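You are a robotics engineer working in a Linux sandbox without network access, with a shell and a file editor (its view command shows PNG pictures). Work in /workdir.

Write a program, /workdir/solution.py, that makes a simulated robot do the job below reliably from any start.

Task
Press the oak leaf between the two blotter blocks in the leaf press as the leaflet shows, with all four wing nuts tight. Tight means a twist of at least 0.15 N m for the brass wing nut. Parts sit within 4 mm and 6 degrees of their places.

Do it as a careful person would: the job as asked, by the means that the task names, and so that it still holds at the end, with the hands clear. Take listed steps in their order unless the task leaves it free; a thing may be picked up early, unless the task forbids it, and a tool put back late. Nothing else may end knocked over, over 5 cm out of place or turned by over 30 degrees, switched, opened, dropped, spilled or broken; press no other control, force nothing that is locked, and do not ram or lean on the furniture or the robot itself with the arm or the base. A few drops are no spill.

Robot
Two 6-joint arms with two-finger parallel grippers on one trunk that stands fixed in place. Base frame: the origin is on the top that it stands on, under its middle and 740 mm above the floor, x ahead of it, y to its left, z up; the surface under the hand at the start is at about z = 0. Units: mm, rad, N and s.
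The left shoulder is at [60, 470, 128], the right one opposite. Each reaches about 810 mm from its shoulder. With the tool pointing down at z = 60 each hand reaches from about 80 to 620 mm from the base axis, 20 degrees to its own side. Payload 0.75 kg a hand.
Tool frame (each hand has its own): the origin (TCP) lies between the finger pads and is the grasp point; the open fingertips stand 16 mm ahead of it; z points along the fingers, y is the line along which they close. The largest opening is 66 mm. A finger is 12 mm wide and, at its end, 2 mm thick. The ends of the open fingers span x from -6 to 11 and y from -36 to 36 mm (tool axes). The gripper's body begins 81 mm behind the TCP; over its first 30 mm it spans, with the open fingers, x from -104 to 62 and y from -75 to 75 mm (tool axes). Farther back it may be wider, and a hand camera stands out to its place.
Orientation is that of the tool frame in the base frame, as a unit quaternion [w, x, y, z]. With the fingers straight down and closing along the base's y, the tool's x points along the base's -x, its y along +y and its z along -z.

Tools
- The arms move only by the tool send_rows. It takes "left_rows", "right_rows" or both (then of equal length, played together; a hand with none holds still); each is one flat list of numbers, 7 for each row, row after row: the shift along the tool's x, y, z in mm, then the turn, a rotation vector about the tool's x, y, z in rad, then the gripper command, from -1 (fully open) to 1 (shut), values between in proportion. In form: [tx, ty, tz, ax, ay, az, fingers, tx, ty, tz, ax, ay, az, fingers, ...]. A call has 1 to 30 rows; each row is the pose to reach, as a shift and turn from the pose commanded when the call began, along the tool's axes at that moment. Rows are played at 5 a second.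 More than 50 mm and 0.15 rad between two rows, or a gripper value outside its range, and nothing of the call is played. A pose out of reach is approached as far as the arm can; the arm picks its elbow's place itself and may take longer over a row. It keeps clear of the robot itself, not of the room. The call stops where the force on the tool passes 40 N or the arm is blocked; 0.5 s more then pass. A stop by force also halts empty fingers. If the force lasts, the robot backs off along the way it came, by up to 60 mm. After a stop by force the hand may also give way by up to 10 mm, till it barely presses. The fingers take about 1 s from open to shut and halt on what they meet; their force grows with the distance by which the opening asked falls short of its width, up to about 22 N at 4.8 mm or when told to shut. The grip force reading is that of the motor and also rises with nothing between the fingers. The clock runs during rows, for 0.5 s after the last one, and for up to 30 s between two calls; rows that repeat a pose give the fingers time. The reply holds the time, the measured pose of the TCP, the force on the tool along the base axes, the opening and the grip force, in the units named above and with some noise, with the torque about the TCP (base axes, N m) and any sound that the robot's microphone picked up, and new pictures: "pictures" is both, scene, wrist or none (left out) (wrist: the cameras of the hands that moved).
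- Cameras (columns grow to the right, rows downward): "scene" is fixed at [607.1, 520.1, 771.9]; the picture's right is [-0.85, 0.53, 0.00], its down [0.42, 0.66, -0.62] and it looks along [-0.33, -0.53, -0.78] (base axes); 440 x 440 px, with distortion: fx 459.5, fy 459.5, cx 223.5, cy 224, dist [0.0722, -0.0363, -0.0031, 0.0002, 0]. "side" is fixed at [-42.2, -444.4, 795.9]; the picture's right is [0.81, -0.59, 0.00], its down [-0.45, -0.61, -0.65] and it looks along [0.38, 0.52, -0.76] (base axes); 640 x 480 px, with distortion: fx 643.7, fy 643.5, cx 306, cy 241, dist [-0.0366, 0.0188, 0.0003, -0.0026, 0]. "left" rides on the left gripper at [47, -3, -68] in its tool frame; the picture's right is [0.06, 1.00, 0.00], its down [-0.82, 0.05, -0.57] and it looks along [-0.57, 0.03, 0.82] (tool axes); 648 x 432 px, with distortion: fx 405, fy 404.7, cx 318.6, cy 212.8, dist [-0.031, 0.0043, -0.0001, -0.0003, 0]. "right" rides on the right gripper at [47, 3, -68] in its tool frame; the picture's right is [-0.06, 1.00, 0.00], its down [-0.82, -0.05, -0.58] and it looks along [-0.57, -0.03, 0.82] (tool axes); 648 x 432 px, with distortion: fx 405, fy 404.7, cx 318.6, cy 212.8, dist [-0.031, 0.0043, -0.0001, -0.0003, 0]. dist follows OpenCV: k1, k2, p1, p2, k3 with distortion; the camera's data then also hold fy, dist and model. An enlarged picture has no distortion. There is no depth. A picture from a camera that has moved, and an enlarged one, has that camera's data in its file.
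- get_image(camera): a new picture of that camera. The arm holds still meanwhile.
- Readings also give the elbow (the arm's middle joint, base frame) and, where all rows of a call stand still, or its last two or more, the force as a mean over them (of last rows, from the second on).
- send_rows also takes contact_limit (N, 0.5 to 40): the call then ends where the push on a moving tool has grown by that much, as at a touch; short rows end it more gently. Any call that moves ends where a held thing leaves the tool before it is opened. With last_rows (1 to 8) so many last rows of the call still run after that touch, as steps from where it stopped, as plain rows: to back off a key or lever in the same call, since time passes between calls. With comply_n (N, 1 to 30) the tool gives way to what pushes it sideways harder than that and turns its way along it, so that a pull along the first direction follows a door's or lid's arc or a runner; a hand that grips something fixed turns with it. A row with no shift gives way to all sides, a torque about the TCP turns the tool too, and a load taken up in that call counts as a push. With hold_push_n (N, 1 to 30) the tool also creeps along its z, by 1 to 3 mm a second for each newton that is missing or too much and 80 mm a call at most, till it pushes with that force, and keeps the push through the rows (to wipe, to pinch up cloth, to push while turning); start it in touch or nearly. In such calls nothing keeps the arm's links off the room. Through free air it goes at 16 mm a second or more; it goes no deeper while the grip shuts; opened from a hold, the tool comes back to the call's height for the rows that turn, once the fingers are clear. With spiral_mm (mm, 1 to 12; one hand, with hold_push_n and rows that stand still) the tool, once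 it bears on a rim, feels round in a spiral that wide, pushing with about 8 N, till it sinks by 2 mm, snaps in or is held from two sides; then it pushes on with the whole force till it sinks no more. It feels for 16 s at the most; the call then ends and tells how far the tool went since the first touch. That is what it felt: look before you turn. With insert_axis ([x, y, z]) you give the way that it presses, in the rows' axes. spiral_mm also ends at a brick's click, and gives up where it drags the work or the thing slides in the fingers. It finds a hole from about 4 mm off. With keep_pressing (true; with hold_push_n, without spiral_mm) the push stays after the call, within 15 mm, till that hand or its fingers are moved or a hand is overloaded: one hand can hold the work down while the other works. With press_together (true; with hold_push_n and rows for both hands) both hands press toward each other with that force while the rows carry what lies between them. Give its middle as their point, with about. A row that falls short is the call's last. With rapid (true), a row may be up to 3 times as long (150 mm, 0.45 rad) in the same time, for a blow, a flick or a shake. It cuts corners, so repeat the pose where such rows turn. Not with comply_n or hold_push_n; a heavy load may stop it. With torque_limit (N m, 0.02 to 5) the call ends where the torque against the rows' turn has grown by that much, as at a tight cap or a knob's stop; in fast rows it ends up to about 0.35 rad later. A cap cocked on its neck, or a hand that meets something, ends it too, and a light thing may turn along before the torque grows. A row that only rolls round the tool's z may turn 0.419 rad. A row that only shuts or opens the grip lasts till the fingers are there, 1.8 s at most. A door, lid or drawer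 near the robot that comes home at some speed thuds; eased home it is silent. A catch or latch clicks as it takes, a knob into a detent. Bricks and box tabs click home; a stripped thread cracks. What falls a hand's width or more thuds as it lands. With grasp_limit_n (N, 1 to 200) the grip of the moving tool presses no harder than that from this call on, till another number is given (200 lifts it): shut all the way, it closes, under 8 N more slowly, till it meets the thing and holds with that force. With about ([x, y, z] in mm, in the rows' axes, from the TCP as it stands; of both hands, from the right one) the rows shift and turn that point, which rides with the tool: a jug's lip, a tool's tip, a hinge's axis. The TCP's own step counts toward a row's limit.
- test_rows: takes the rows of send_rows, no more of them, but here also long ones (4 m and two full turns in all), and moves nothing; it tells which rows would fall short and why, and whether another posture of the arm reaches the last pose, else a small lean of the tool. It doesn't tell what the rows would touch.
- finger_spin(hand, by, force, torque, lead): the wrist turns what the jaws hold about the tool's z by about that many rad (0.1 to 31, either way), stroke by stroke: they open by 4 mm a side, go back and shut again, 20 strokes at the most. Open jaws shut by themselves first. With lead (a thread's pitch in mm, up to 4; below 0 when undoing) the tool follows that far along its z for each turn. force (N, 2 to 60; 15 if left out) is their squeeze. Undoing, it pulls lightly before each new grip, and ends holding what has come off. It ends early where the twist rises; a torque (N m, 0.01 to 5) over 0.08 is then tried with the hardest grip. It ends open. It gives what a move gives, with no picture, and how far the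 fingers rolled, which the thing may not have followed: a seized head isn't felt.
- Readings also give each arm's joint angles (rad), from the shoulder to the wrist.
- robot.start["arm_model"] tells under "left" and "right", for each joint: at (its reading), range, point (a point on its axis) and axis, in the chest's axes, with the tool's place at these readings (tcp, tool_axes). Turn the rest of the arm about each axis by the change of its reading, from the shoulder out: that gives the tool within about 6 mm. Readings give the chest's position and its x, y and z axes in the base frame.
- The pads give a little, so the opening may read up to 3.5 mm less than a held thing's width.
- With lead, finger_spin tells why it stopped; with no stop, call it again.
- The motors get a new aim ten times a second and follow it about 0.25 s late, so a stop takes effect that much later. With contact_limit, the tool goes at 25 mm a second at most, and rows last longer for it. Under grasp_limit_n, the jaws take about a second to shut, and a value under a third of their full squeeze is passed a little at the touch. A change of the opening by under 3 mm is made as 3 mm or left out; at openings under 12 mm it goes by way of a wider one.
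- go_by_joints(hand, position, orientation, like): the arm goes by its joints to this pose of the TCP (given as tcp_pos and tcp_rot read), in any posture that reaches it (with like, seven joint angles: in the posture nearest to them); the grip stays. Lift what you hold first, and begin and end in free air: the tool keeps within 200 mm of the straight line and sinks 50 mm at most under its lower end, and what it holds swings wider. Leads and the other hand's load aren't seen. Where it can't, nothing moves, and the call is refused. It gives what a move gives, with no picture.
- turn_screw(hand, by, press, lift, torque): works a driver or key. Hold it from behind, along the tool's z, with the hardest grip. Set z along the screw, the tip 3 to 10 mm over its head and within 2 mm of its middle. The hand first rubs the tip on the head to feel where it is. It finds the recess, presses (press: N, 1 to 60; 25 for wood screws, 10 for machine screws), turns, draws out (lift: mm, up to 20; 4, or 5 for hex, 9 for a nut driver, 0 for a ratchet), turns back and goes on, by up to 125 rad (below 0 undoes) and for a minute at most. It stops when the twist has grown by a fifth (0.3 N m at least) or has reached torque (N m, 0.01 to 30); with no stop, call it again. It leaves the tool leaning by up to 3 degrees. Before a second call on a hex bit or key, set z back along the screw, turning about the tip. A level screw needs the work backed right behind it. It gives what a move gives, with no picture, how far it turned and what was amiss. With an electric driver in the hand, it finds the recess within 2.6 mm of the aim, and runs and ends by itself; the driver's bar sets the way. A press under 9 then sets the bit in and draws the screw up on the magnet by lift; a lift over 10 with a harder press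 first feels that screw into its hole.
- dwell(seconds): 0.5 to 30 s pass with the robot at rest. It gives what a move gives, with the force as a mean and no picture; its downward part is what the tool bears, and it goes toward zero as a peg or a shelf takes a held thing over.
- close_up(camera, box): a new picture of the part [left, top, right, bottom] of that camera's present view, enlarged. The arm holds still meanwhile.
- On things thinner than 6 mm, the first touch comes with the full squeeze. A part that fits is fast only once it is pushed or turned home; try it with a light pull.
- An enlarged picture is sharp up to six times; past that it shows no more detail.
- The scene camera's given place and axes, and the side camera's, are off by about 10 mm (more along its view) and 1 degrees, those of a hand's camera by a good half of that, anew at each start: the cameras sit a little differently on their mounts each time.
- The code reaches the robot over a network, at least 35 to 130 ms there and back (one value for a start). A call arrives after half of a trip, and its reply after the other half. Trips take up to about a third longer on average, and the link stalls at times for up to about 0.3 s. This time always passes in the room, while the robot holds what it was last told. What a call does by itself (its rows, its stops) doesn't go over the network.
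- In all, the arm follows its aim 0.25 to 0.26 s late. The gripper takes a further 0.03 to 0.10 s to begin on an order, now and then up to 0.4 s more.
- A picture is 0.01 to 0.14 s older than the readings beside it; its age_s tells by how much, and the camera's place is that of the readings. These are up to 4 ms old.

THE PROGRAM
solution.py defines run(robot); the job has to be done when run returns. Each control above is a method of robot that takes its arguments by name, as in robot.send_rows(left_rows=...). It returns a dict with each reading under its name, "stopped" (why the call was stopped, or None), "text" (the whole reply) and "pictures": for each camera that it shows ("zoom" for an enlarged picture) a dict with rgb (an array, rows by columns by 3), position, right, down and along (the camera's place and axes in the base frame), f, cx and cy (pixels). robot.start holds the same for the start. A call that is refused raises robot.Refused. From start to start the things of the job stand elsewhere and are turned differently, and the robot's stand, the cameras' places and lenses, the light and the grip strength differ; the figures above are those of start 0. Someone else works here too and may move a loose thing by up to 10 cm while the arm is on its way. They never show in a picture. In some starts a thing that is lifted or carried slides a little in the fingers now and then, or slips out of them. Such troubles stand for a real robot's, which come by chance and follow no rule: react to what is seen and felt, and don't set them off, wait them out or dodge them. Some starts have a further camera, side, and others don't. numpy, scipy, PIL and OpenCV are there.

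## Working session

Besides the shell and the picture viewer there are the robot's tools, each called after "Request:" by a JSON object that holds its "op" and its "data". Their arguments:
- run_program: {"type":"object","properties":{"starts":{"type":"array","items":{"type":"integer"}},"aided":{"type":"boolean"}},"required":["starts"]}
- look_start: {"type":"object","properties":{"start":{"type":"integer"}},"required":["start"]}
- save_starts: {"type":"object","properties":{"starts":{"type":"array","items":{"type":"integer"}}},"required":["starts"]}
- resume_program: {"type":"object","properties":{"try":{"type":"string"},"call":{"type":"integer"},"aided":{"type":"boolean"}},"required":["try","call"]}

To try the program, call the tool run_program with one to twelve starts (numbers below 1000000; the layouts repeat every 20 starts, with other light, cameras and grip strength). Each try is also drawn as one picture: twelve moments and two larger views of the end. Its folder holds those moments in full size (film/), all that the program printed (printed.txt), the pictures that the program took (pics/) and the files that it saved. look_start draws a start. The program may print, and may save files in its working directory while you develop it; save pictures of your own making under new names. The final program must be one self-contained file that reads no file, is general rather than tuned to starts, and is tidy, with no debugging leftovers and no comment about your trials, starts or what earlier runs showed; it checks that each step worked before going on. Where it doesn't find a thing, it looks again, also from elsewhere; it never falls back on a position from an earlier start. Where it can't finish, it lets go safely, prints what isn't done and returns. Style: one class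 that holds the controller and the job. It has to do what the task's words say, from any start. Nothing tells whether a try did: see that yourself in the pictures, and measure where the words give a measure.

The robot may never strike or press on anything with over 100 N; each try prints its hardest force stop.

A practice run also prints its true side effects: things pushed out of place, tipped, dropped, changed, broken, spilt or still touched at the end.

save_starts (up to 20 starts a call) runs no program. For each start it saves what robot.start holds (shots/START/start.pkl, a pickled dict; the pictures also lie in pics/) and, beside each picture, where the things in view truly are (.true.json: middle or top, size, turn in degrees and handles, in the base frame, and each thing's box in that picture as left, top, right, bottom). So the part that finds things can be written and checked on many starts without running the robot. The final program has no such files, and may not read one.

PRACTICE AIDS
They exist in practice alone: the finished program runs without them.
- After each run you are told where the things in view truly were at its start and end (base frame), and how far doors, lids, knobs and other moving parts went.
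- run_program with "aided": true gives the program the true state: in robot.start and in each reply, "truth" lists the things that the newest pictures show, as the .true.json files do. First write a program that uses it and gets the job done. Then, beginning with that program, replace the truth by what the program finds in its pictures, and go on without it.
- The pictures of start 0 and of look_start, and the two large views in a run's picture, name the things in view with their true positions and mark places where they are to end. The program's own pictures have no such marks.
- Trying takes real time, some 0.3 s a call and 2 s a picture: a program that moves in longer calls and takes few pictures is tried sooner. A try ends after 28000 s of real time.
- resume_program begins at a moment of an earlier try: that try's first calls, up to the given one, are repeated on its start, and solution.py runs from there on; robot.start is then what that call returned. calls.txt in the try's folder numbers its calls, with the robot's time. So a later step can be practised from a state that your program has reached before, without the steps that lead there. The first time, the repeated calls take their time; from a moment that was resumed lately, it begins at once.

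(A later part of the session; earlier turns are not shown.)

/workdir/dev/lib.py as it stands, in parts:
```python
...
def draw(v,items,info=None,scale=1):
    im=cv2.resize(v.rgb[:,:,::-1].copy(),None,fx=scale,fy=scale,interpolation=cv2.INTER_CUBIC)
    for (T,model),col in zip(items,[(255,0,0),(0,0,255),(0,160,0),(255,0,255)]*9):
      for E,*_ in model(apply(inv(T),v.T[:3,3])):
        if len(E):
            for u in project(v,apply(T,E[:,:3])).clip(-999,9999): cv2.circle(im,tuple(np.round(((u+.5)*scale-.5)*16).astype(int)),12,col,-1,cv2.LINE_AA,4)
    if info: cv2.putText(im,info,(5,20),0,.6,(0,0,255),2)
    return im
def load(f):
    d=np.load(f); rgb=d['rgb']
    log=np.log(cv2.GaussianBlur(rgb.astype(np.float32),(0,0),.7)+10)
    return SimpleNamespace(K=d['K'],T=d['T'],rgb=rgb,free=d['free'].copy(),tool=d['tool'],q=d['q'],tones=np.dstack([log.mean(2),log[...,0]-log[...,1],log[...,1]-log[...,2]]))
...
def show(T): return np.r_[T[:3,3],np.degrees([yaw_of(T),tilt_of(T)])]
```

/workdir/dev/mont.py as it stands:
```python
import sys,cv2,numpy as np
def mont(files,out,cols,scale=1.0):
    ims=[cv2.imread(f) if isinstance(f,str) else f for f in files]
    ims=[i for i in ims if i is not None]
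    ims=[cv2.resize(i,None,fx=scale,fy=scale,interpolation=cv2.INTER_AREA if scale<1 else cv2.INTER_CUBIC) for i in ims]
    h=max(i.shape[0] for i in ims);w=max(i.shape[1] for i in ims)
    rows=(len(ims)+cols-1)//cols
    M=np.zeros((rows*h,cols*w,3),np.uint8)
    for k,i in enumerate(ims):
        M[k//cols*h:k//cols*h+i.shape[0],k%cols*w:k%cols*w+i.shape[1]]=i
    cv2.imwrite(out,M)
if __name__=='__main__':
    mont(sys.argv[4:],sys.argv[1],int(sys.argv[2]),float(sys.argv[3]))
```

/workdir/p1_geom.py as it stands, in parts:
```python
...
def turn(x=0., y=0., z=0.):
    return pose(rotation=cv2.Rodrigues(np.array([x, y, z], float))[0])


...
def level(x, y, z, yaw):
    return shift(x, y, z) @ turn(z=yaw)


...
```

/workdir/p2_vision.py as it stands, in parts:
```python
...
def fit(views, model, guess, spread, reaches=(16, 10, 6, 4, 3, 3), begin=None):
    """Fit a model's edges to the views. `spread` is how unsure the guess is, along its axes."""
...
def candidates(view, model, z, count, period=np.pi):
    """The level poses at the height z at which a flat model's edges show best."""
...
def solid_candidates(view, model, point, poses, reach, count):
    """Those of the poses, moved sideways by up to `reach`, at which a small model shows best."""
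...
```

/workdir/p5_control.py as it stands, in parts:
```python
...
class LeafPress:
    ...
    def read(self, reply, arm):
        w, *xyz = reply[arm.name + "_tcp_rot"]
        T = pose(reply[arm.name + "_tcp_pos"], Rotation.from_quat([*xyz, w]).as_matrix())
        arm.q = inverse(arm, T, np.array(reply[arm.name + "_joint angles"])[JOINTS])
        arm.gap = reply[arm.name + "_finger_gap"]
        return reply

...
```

View /tmp/m.jpg

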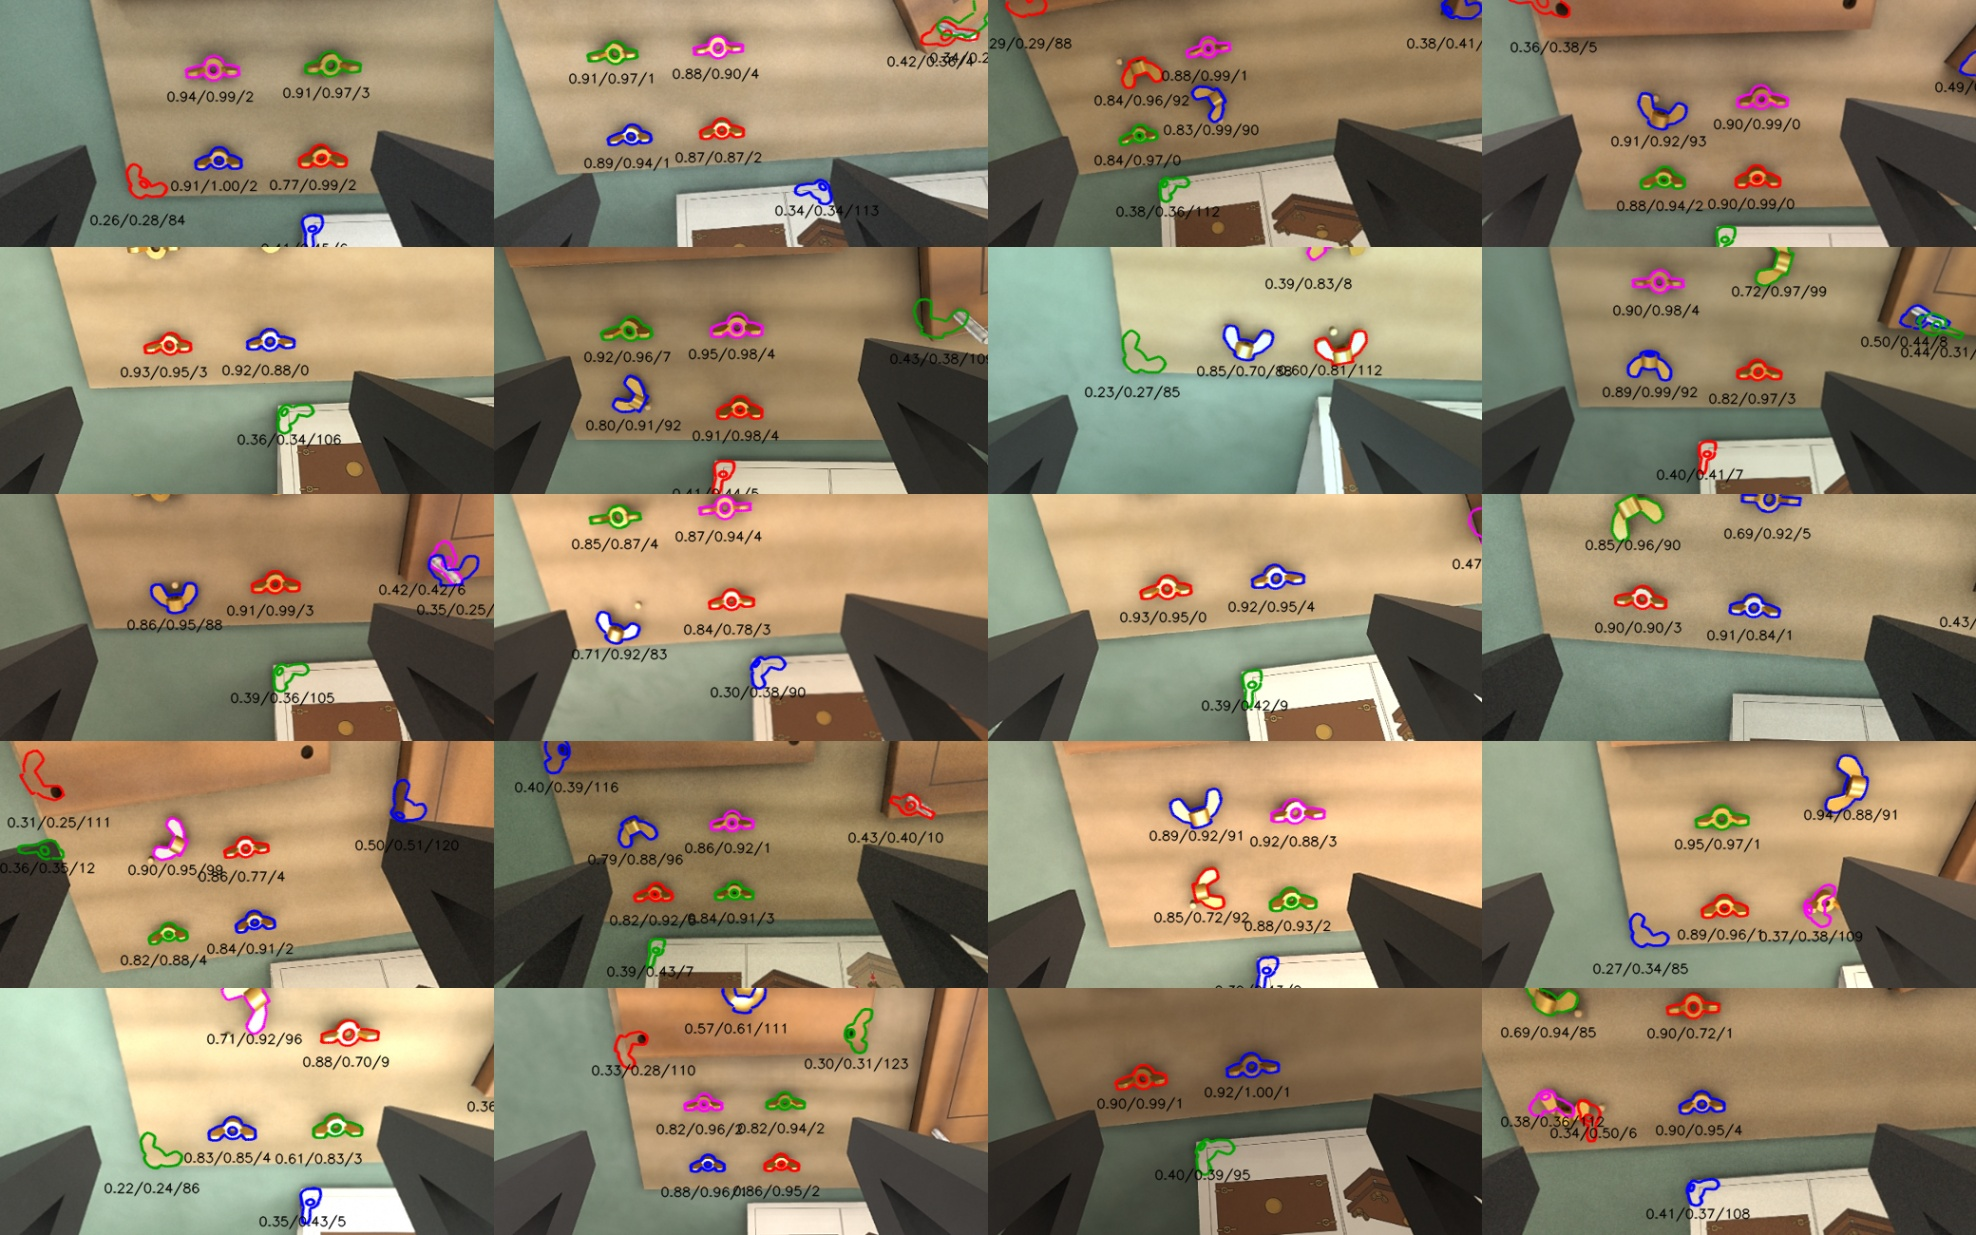

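```bash
cd /workdir; cat > /tmp/a.py <<'E'
exec(open('/workdir/dev/lib.py').read())
import time
R='/workdir/runs/015_start7/v%03d.npz'
for n,m,z,per in((33,blotter_model,28,np.pi),(66,blotter_model,28,np.pi),(50,leaf_model,21,2*np.pi),(86,plate_model,31,np.pi),(64,leaf_model,41,2*np.pi)):
    v=load(R%n); t=time.time(); C=candidates(v,m,z,4,per); t=time.time()-t
    print(n,m.__name__,round(t,1))
    for c in C:
        f=fit([v],m,c,[8,8,8,.04,.04,.08]); print('   ',show(c),show(f.T),round(f.share,2),round(f.support))
fs=sorted(glob.glob('/workdir/runs/013_start3/v*.npz'))
for f in fs[2:]:
    v=load(f); C=candidates(v,base_model,30,3)
    print(f[-8:],[(round(g.share,2),round(g.support)) for g in (fit([v],base_model,c,[15,15,15,.08,.08,.1],(24,16,10,6,4,3,3)) for c in C)])
# nut model
V=[(load('/workdir/runs/017_start7/v108.npz'),level(400.2,-212,18.6,np.radians(88.4))),(load('/workdir/runs/016_start7/v108.npz'),level(400.2,-212,18.6,np.radians(88.4))),(load('/workdir/runs/017_start7/v138.npz'),level(171.8,-79.6,80,np.radians(17))),(load('/workdir/runs/017_start7/v153.npz'),level(171.8,-81.6,77.5,np.radians(17)))]
ims=[]
for v,T in V:
    C=solid_candidates(v,nut_model,T[:3,3],[T@turn(z=a) for a in(-.1,0,.1)],6,1)
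    f=fit([v],nut_model,C[0][1],[3,3,3,.1,.1,.1],(16,10,6,4,3)); print(C[0][0],f.share,show(f.T),np.sqrt(np.diag(inv(f.information)))); ims.append(draw(v,[(f.T,nut_model)],scale=2)[150:600,200:1100])
mont(ims,'/tmp/m.jpg',2)
E
python3 /tmp/a.py
```

```text
33 blotter_model 0.5
    [220.  229.5  28.   90.    0. ] [218.86 229.51  28.88  88.31   0.36] 0.82 106
    [400.  223.5  28.   90.    0. ] [399.2  224.69  26.96  88.26   7.47] 0.91 118
    [400.  202.5  28.   90.    0. ] [398.61 202.5   26.82  88.42   7.55] 0.89 94
    [217.  208.5  28.   90.    0. ] [216.86 208.5   24.25  88.28   3.2 ] 0.57 72
66 blotter_model 0.3
    [218.5 231.   28.   90.    0. ] [218.71 229.89  30.34  88.01   4.06] 0.84 76
    [218.5 210.   28.   90.    0. ] [217.39 210.    26.74  87.79   5.43] 0.7 61
    [170.5 183.   28.    0.    0. ] [169.85 184.22  26.66  -2.46   2.14] 0.53 29
    [218.5 252.   28.   85.    0. ] [218.2  252.03  23.82  88.15   5.26] 0.59 58
50 leaf_model 0.5
    [310.  226.5  21.  -90.    0. ] [308.85 227.11  24.05 -91.72   0.66] 0.86 91
    [310.  205.5  21.   90.    0. ] [307.64 204.77  23.    88.56   0.32] 0.17 18
    [310.  226.5  21.   90.    0. ] [313.85 227.2   23.81  88.17   0.25] 0.22 24
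    [307.  202.5  21.  -85.    0. ] [304.33 199.05   8.51 -82.85   0.52] 0.24 25
86 plate_model 0.9
    [ 223.  -247.5   31.    90.     0. ] [ 224.6  -246.61   32.46   88.43    0.57] 0.93 195
    [ 379.  -256.5   31.    90.     0. ] [ 375.85 -257.22   31.82   88.46    0.74] 0.38 82
    [ 229.  -220.5   31.    85.     0. ] [ 225.39 -216.06   31.9    88.4     0.64] 0.4 82
    [ 346.  -256.5   31.    90.     0. ] [ 337.88 -254.64   38.37   90.18    4.88] 0.23 50
64 leaf_model 0.3
    [263.5 -51.   41.  175.    0. ] [264.7  -51.01  40.98 174.54   0.88] 0.96 75
    [242.5 -48.   41.   -5.    0. ] [241.67 -48.55  37.81  -3.42   0.41] 0.15 14
    [266.5 -51.   41.  -10.    0. ] [268.08 -51.44  42.66 -12.33   0.27] 0.12 8
    [224.5 -54.   41.   15.    0. ] [221.12 -54.65  43.82  12.56   0.65] 0.19 21
v007.npz [(np.float64(0.98), 292), (np.float64(0.48), 126), (np.float64(0.44), 130)]
v009.npz [(np.float64(0.97), 337), (np.float64(0.47), 165), (np.float64(0.52), 168)]
v011.npz [(np.float64(0.96), 213), (np.float64(0.55), 121), (np.float64(0.56), 121)]
v013.npz [(np.float64(0.96), 241), (np.float64(0.48), 117), (np.float64(0.41), 101)]
v016.npz [(np.float64(0.88), 285), (np.float64(0.88), 285), (np.float64(0.54), 173)]
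v018.npz [(np.float64(0.97), 339), (np.float64(0.54), 169), (np.float64(0.47), 163)]
v022.npz [(np.float64(0.99), 224), (np.float64(0.5), 116), (np.float64(0.55), 117)]
v024.npz [(np.float64(0.98), 217), (np.float64(0.53), 120), (np.float64(0.5), 110)]
v026.npz [(np.float64(0.97), 214), (np.float64(0.48), 116), (np.float64(0.47), 104)]
v028.npz [(np.float64(0.98), 233), (np.float64(0.77), 192), (np.float64(0.48), 119)]
v030.npz [(np.float64(0.84), 216), (np.float64(0.84), 216), (np.float64(0.48), 112)]
v033.npz [(np.float64(0.37), 56), (np.float64(0.44), 49), (np.float64(0.34), 56)]
0.9858421 0.6531243636977133 [ 400.63 -212.09   17.65   88.17    0.55] [0.02 0.06 0.16 0.   0.01 0.  ]
0.9817971 0.6684987656915585 [ 400.41 -211.99   18.15   88.33    0.27] [0.03 0.08 0.2  0.   0.01 0.  ]
0.9190923 0.7021285628012429 [171.79 -79.6   80.3   17.05   1.49] [0.02 0.06 0.11 0.   0.   0.  ]
0.9568459 0.7439575139148719 [171.53 -80.78  78.56  17.84   1.43] [0.02 0.07 0.11 0.   0.   0.  ]
```

View /tmp/m.jpg

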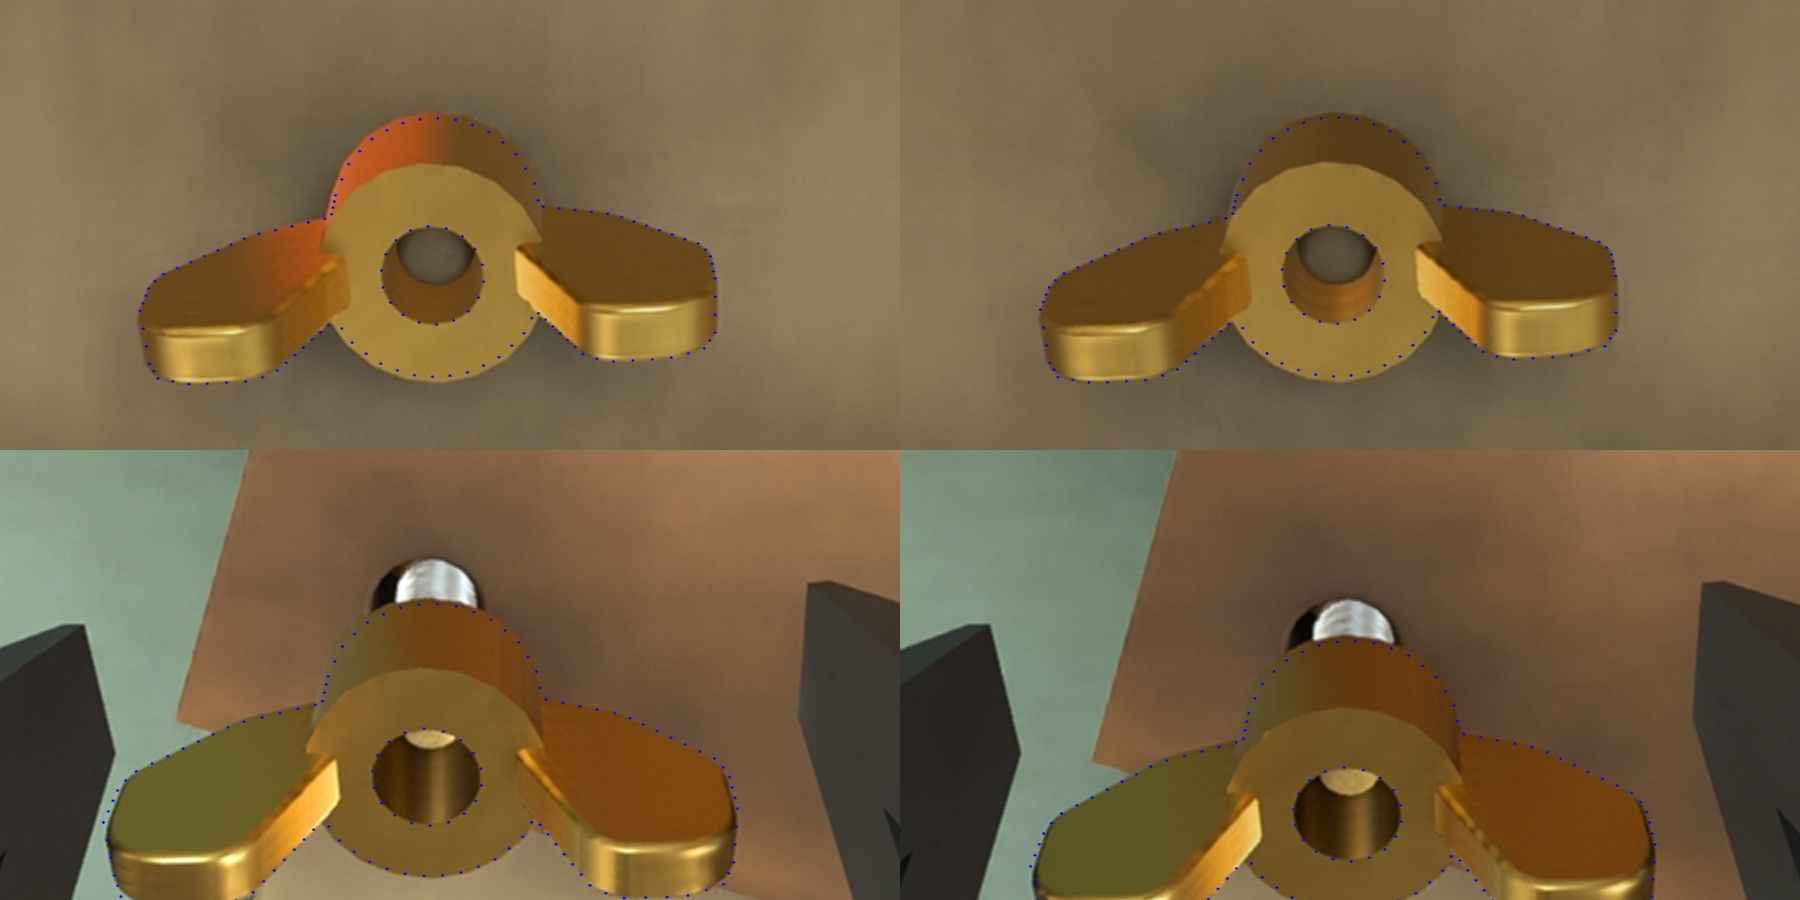

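```bash
cd /workdir; cat > /tmp/a.py <<'E'
exec(open('/workdir/dev/lib.py').read())
W=pickle.load(open('/workdir/dev/views005.pkl','rb')); print(type(W),len(W)); 
for k,v in (W.items() if isinstance(W,dict) else enumerate(W)): print(k,type(v),getattr(v,'K',np.eye(3))[0,0],getattr(v,'T',np.eye(4))[:3,3])
E
python3 /tmp/a.py
```

```text
<class 'dict'> 94
(6, 'leaf_top') <class 'types.SimpleNamespace'> 405.0 [299.44 224.41 255.88]
(6, 'leaf_top_z0') <class 'types.SimpleNamespace'> 869.5 [299.44 224.41 255.88]
(6, 'leaf_o1') <class 'types.SimpleNamespace'> 405.0 [136.04 223.83 116.84]
(6, 'leaf_o1_z0') <class 'types.SimpleNamespace'> 869.5 [136.04 223.93 116.84]
(6, 'leaf_o2') <class 'types.SimpleNamespace'> 405.0 [271.29 359.09 115.98]
(6, 'leaf_o2_z0') <class 'types.SimpleNamespace'> 869.5 [271.29 359.09 115.98]
(6, 'cal_left0') <class 'types.SimpleNamespace'> 405.0 [235.94 193.61 275.94]
(6, 'cal_left1') <class 'types.SimpleNamespace'> 405.0 [149.02  45.83 217.1 ]
(6, 'cal_left2') <class 'types.SimpleNamespace'> 405.0 [297.03 147.19 233.85]
(6, 'cal_left3') <class 'types.SimpleNamespace'> 405.0 [202.6   46.73 272.47]
(6, 'cal_left4') <class 'types.SimpleNamespace'> 405.0 [277.33  62.13 260.  ]
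(6, 'cal_left5') <class 'types.SimpleNamespace'> 405.0 [178.51  47.03 311.47]
(6, 'cal_left6') <class 'types.SimpleNamespace'> 405.0 [172.3   45.3  228.39]
(6, 'cal_left7') <class 'types.SimpleNamespace'> 405.0 [191.19  78.1  274.17]
(6, 'cal_left8') <class 'types.SimpleNamespace'> 405.0 [259.79 107.8  301.88]
(6, 'cal_left9') <class 'types.SimpleNamespace'> 405.0 [ 67.66   7.18 290.51]
(6, 'cal_left10') <class 'types.SimpleNamespace'> 405.0 [ 54.07  23.16 246.44]
(6, 'cal_left11') <class 'types.SimpleNamespace'> 405.0 [295.55 159.72 299.22]
(6, 'cal_left12') <class 'types.SimpleNamespace'> 405.0 [200.77  34.47 238.46]
(6, 'cal_left13') <class 'types.SimpleNamespace'> 405.0 [102.2   71.47 206.91]
(6, 'base_o1') <class 'types.SimpleNamespace'> 405.0 [103.36 -72.84 236.65]
(6, 'base_o1_z0') <class 'types.SimpleNamespace'> 1210.9 [103.36 -72.84 236.75]
(6, 'base_o2') <class 'types.SimpleNamespace'> 405.0 [ 244.52 -195.69  190.51]
(6, 'base_o2_z0') <class 'types.SimpleNamespace'> 1210.9 [ 244.52 -195.69  190.51]
(6, 'plate_top') <class 'types.SimpleNamespace'> 405.0 [ 225.91 -250.35  333.91]
(6, 'plate_top_z0') <class 'types.SimpleNamespace'> 1210.9 [ 225.91 -250.35  333.91]
(6, 'plate_o1') <class 'types.SimpleNamespace'> 405.0 [ 233.88 -441.85  219.71]
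(6, 'plate_o1_z0') <class 'types.SimpleNamespace'> 1210.9 [ 233.88 -441.85  219.71]
(6, 'plate_o2') <class 'types.SimpleNamespace'> 405.0 [  50.99 -257.99  147.13]
(6, 'plate_o2_z0') <class 'types.SimpleNamespace'> 1210.9 [  50.99 -257.99  147.13]
(6, 'nut_top') <class 'types.SimpleNamespace'> 405.0 [ 329.26 -284.42  214.15]
(6, 'nut_top_z0') <class 'types.SimpleNamespace'> 1616.5 [ 329.26 -284.42  214.15]
(6, 'nut_o1') <class 'types.SimpleNamespace'> 405.0 [ 166.35 -285.67  132.43]
(6, 'nut_o1_z0') <class 'types.SimpleNamespace'> 1616.5 [ 166.35 -285.67  132.43]
(6, 'nut_o2') <class 'types.SimpleNamespace'> 405.0 [ 323.62 -459.62  132.52]
(6, 'nut_o2_z0') <class 'types.SimpleNamespace'> 1616.5 [ 323.62 -459.72  132.52]
(6, 'cal_right0') <class 'types.SimpleNamespace'> 405.0 [ 129.77 -115.15  226.31]
(6, 'cal_right1') <class 'types.SimpleNamespace'> 405.0 [120.22 -65.33 208.49]
(6, 'cal_right2') <class 'types.SimpleNamespace'> 405.0 [ 201.21 -160.15  266.08]
(6, 'cal_right3') <class 'types.SimpleNamespace'> 405.0 [ 176.41 -157.18  224.06]
(6, 'cal_right4') <class 'types.SimpleNamespace'> 405.0 [161.24 -42.08 233.1 ]
(6, 'cal_right5') <class 'types.SimpleNamespace'> 405.0 [ 226.47 -155.99  243.39]
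(6, 'cal_right6') <class 'types.SimpleNamespace'> 405.0 [ 140.33 -115.45  242.59]
(6, 'cal_right7') <class 'types.SimpleNamespace'> 405.0 [114.45 -76.87 243.52]
(6, 'cal_right9') <class 'types.SimpleNamespace'> 405.0 [ 50.82 -59.08 201.59]
(6, 'cal_right10') <class 'types.SimpleNamespace'> 405.0 [ 141.72 -180.13  235.19]
(6, 'cal_right11') <class 'types.SimpleNamespace'> 405.0 [118.75 -10.41 302.61]
(6, 'cal_right12') <class 'types.SimpleNamespace'> 405.0 [158.92 -54.95 317.26]
(6, 'cal_right13') <class 'types.SimpleNamespace'> 405.0 [179.52 -41.29 275.59]
(11, 'leaf_top') <class 'types.SimpleNamespace'> 405.0 [313.39 232.96 261.25]
(11, 'leaf_top_z0') <class 'types.SimpleNamespace'> 869.5 [313.39 232.96 261.25]
(11, 'leaf_o1') <class 'types.SimpleNamespace'> 405.0 [143.15 232.66 118.9 ]
(11, 'leaf_o1_z0') <class 'types.SimpleNamespace'> 869.5 [143.15 232.66 118.9 ]
(11, 'leaf_o2') <class 'types.SimpleNamespace'> 405.0 [282.81 371.2  117.24]
(11, 'leaf_o2_z0') <class 'types.SimpleNamespace'> 869.5 [282.81 371.2  117.24]
(11, 'cal_left0') <class 'types.SimpleNamespace'> 405.0 [270.68 192.07 279.49]
(11, 'cal_left1') <class 'types.SimpleNamespace'> 405.0 [183.11  42.47 220.23]
(11, 'cal_left2') <class 'types.SimpleNamespace'> 405.0 [333.74 145.64 234.92]
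(11, 'cal_left4') <class 'types.SimpleNamespace'> 405.0 [313.87  60.68 271.31]
(11, 'cal_left6') <class 'types.SimpleNamespace'> 405.0 [208.42  43.1  230.42]
(11, 'cal_left7') <class 'types.SimpleNamespace'> 405.0 [227.74  74.96 279.74]
(11, 'cal_left8') <class 'types.SimpleNamespace'> 405.0 [296.75 103.34 303.97]
(11, 'cal_left9') <class 'types.SimpleNamespace'> 405.0 [101.38  -1.52 285.49]
(11, 'cal_left10') <class 'types.SimpleNamespace'> 405.0 [ 86.89  19.29 247.48]
(11, 'cal_left11') <class 'types.SimpleNamespace'> 405.0 [331.64 158.3  298.08]
(11, 'cal_left12') <class 'types.SimpleNamespace'> 405.0 [235.56  31.27 243.27]
(11, 'cal_left13') <class 'types.SimpleNamespace'> 405.0 [134.37  69.56 208.07]
(11, 'base_top') <class 'types.SimpleNamespace'> 405.0 [289.12 -19.37 306.62]
(11, 'base_top_z0') <class 'types.SimpleNamespace'> 1210.9 [289.12 -19.37 306.62]
(11, 'plate_top') <class 'types.SimpleNamespace'> 405.0 [ 223.67 -253.01  319.23]
(11, 'plate_top_z0') <class 'types.SimpleNamespace'> 1210.9 [ 223.67 -253.01  319.23]
(11, 'plate_o1') <class 'types.SimpleNamespace'> 405.0 [ 216.26 -427.71  205.78]
(11, 'plate_o1_z0') <class 'types.SimpleNamespace'> 1210.9 [ 216.16 -427.71  205.78]
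(11, 'plate_o2') <class 'types.SimpleNamespace'> 405.0 [  58.71 -244.    136.14]
(11, 'plate_o2_z0') <class 'types.SimpleNamespace'> 1210.9 [  58.71 -244.    136.14]
(11, 'nut_top') <class 'types.SimpleNamespace'> 405.0 [ 324.18 -220.69  209.12]
(11, 'nut_top_z0') <class 'types.SimpleNamespace'> 1616.5 [ 324.18 -220.69  209.12]
(11, 'nut_o1') <class 'types.SimpleNamespace'> 405.0 [ 175.32 -221.42  118.48]
(11, 'nut_o1_z0') <class 'types.SimpleNamespace'> 1616.5 [ 175.32 -221.42  118.48]
(11, 'nut_o2') <class 'types.SimpleNamespace'> 405.0 [ 335.39 -370.79  121.04]
(11, 'nut_o2_z0') <class 'types.SimpleNamespace'> 1616.5 [ 335.39 -370.79  121.04]
(11, 'cal_right0') <class 'types.SimpleNamespace'> 405.0 [ 178.98 -133.09  216.2 ]
(11, 'cal_right1') <class 'types.SimpleNamespace'> 405.0 [173.27 -85.47 199.36]
(11, 'cal_right2') <class 'types.SimpleNamespace'> 405.0 [ 243.51 -176.42  254.65]
(11, 'cal_right3') <class 'types.SimpleNamespace'> 405.0 [ 221.33 -171.41  213.17]
(11, 'cal_right4') <class 'types.SimpleNamespace'> 405.0 [215.4  -66.33 225.27]
(11, 'cal_right5') <class 'types.SimpleNamespace'> 405.0 [ 267.26 -172.76  230.6 ]
(11, 'cal_right6') <class 'types.SimpleNamespace'> 405.0 [ 190.42 -128.84  229.15]
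(11, 'cal_right7') <class 'types.SimpleNamespace'> 405.0 [165.39 -97.44 234.98]
(11, 'cal_right9') <class 'types.SimpleNamespace'> 405.0 [108.95 -79.65 191.73]
(11, 'cal_right10') <class 'types.SimpleNamespace'> 405.0 [ 185.86 -193.7   224.12]
(11, 'cal_right11') <class 'types.SimpleNamespace'> 405.0 [172.12 -36.31 293.5 ]
(11, 'cal_right12') <class 'types.SimpleNamespace'> 405.0 [212.99 -77.76 308.43]
(11, 'cal_right13') <class 'types.SimpleNamespace'> 405.0 [233.19 -65.18 268.1 ]
```

```bash
cd /workdir; python3 - <<'E'
import numpy as np
L=[(333,8,13),(247,94,-55),(250,85,-7),(298,115,-29),(297,29,25),(312,57,-72),(245,-1,31),(262,-49,174),(291,26,1),(255,85,-90),(295,22,-62),(277,-8,1),(323,-81,179),(327,60,93),(295,74,14),(347,24,-11),(335,10,-9),(320,14,4),(251,48,66),(251,67,104)]
for i,(x,y,a) in enumerate(L):
    a=np.radians(a); R=np.array([[np.cos(a),-np.sin(a)],[np.sin(a),np.cos(a)]])
    S=np.array([[89,39],[-89,39],[-89,-39],[89,-39]])@R.T+[x,y]
    l=np.hypot(*(S-[60,470]).T); r=np.hypot(*(S-[60,-470]).T)
    print(i,'worst',np.minimum(l,r).max().round(),'right ok',(r<562).sum(),'L',l.round(),'R',r.round(),'centre L/R',round(np.hypot(x-60,y-470)),round(np.hypot(x-60,y+470)))
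E
```

```text
0 worst 589.0 right ok 2 L [535. 478. 555. 605.] R [641. 527. 463. 589.] centre L/R 537 550
1 worst 512.0 right ok 1 L [505. 327. 342. 514.] R [580. 680. 623. 512.] centre L/R 420 594
2 worst 514.0 right ok 1 L [456. 352. 424. 514.] R [648. 614. 536. 575.] centre L/R 429 587
3 worst 524.0 right ok 0 L [495. 330. 374. 524.] R [666. 686. 611. 588.] centre L/R 427 632
4 worst 551.0 right ok 2 L [476. 465. 542. 551.] R [646. 516. 460. 602.] centre L/R 501 552
5 worst 554.0 right ok 2 L [580. 410. 389. 564.] R [554. 676. 628. 494.] centre L/R 484 584
6 worst 538.0 right ok 3 L [460. 491. 565. 538.] R [599. 465. 410. 558.] centre L/R 506 504
7 worst 538.0 right ok 4 L [559. 635. 571. 485.] R [407. 470. 538. 484.] centre L/R 557 467
8 worst 560.0 right ok 3 L [515. 430. 505. 578.] R [624. 552. 477. 560.] centre L/R 500 547
9 worst 521.0 right ok 2 L [529. 377. 335. 499.] R [521. 685. 663. 491.] centre L/R 432 588
10 worst 532.0 right ok 2 L [596. 418. 419. 596.] R [532. 631. 575. 464.] centre L/R 506 545
11 worst 533.0 right ok 3 L [533. 459. 534. 600.] R [588. 515. 441. 524.] centre L/R 525 510
12 worst 553.0 right ok 4 L [613. 688. 623. 540.] R [392. 495. 553. 464.] centre L/R 611 470
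13 worst 541.0 right ok 2 L [393. 552. 586. 439.] R [656. 497. 541. 690.] centre L/R 489 593
14 worst 529.0 right ok 1 L [459. 404. 482. 529.] R [679. 577. 510. 623.] centre L/R 460 593
15 worst 572.0 right ok 1 L [571. 442. 505. 621.] R [641. 587. 510. 572.] centre L/R 530 571
16 worst 571.0 right ok 2 L [571. 451. 517. 624.] R [625. 566. 490. 557.] centre L/R 536 553
17 worst 572.0 right ok 2 L [537. 456. 530. 602.] R [632. 543. 472. 572.] centre L/R 525 549
18 worst 468.0 right ok 2 L [377. 502. 553. 443.] R [644. 468. 462. 640.] centre L/R 463 552
19 worst 524.0 right ok 2 L [352. 528. 541. 371.] R [628. 475. 524. 666.] centre L/R 446 570
```

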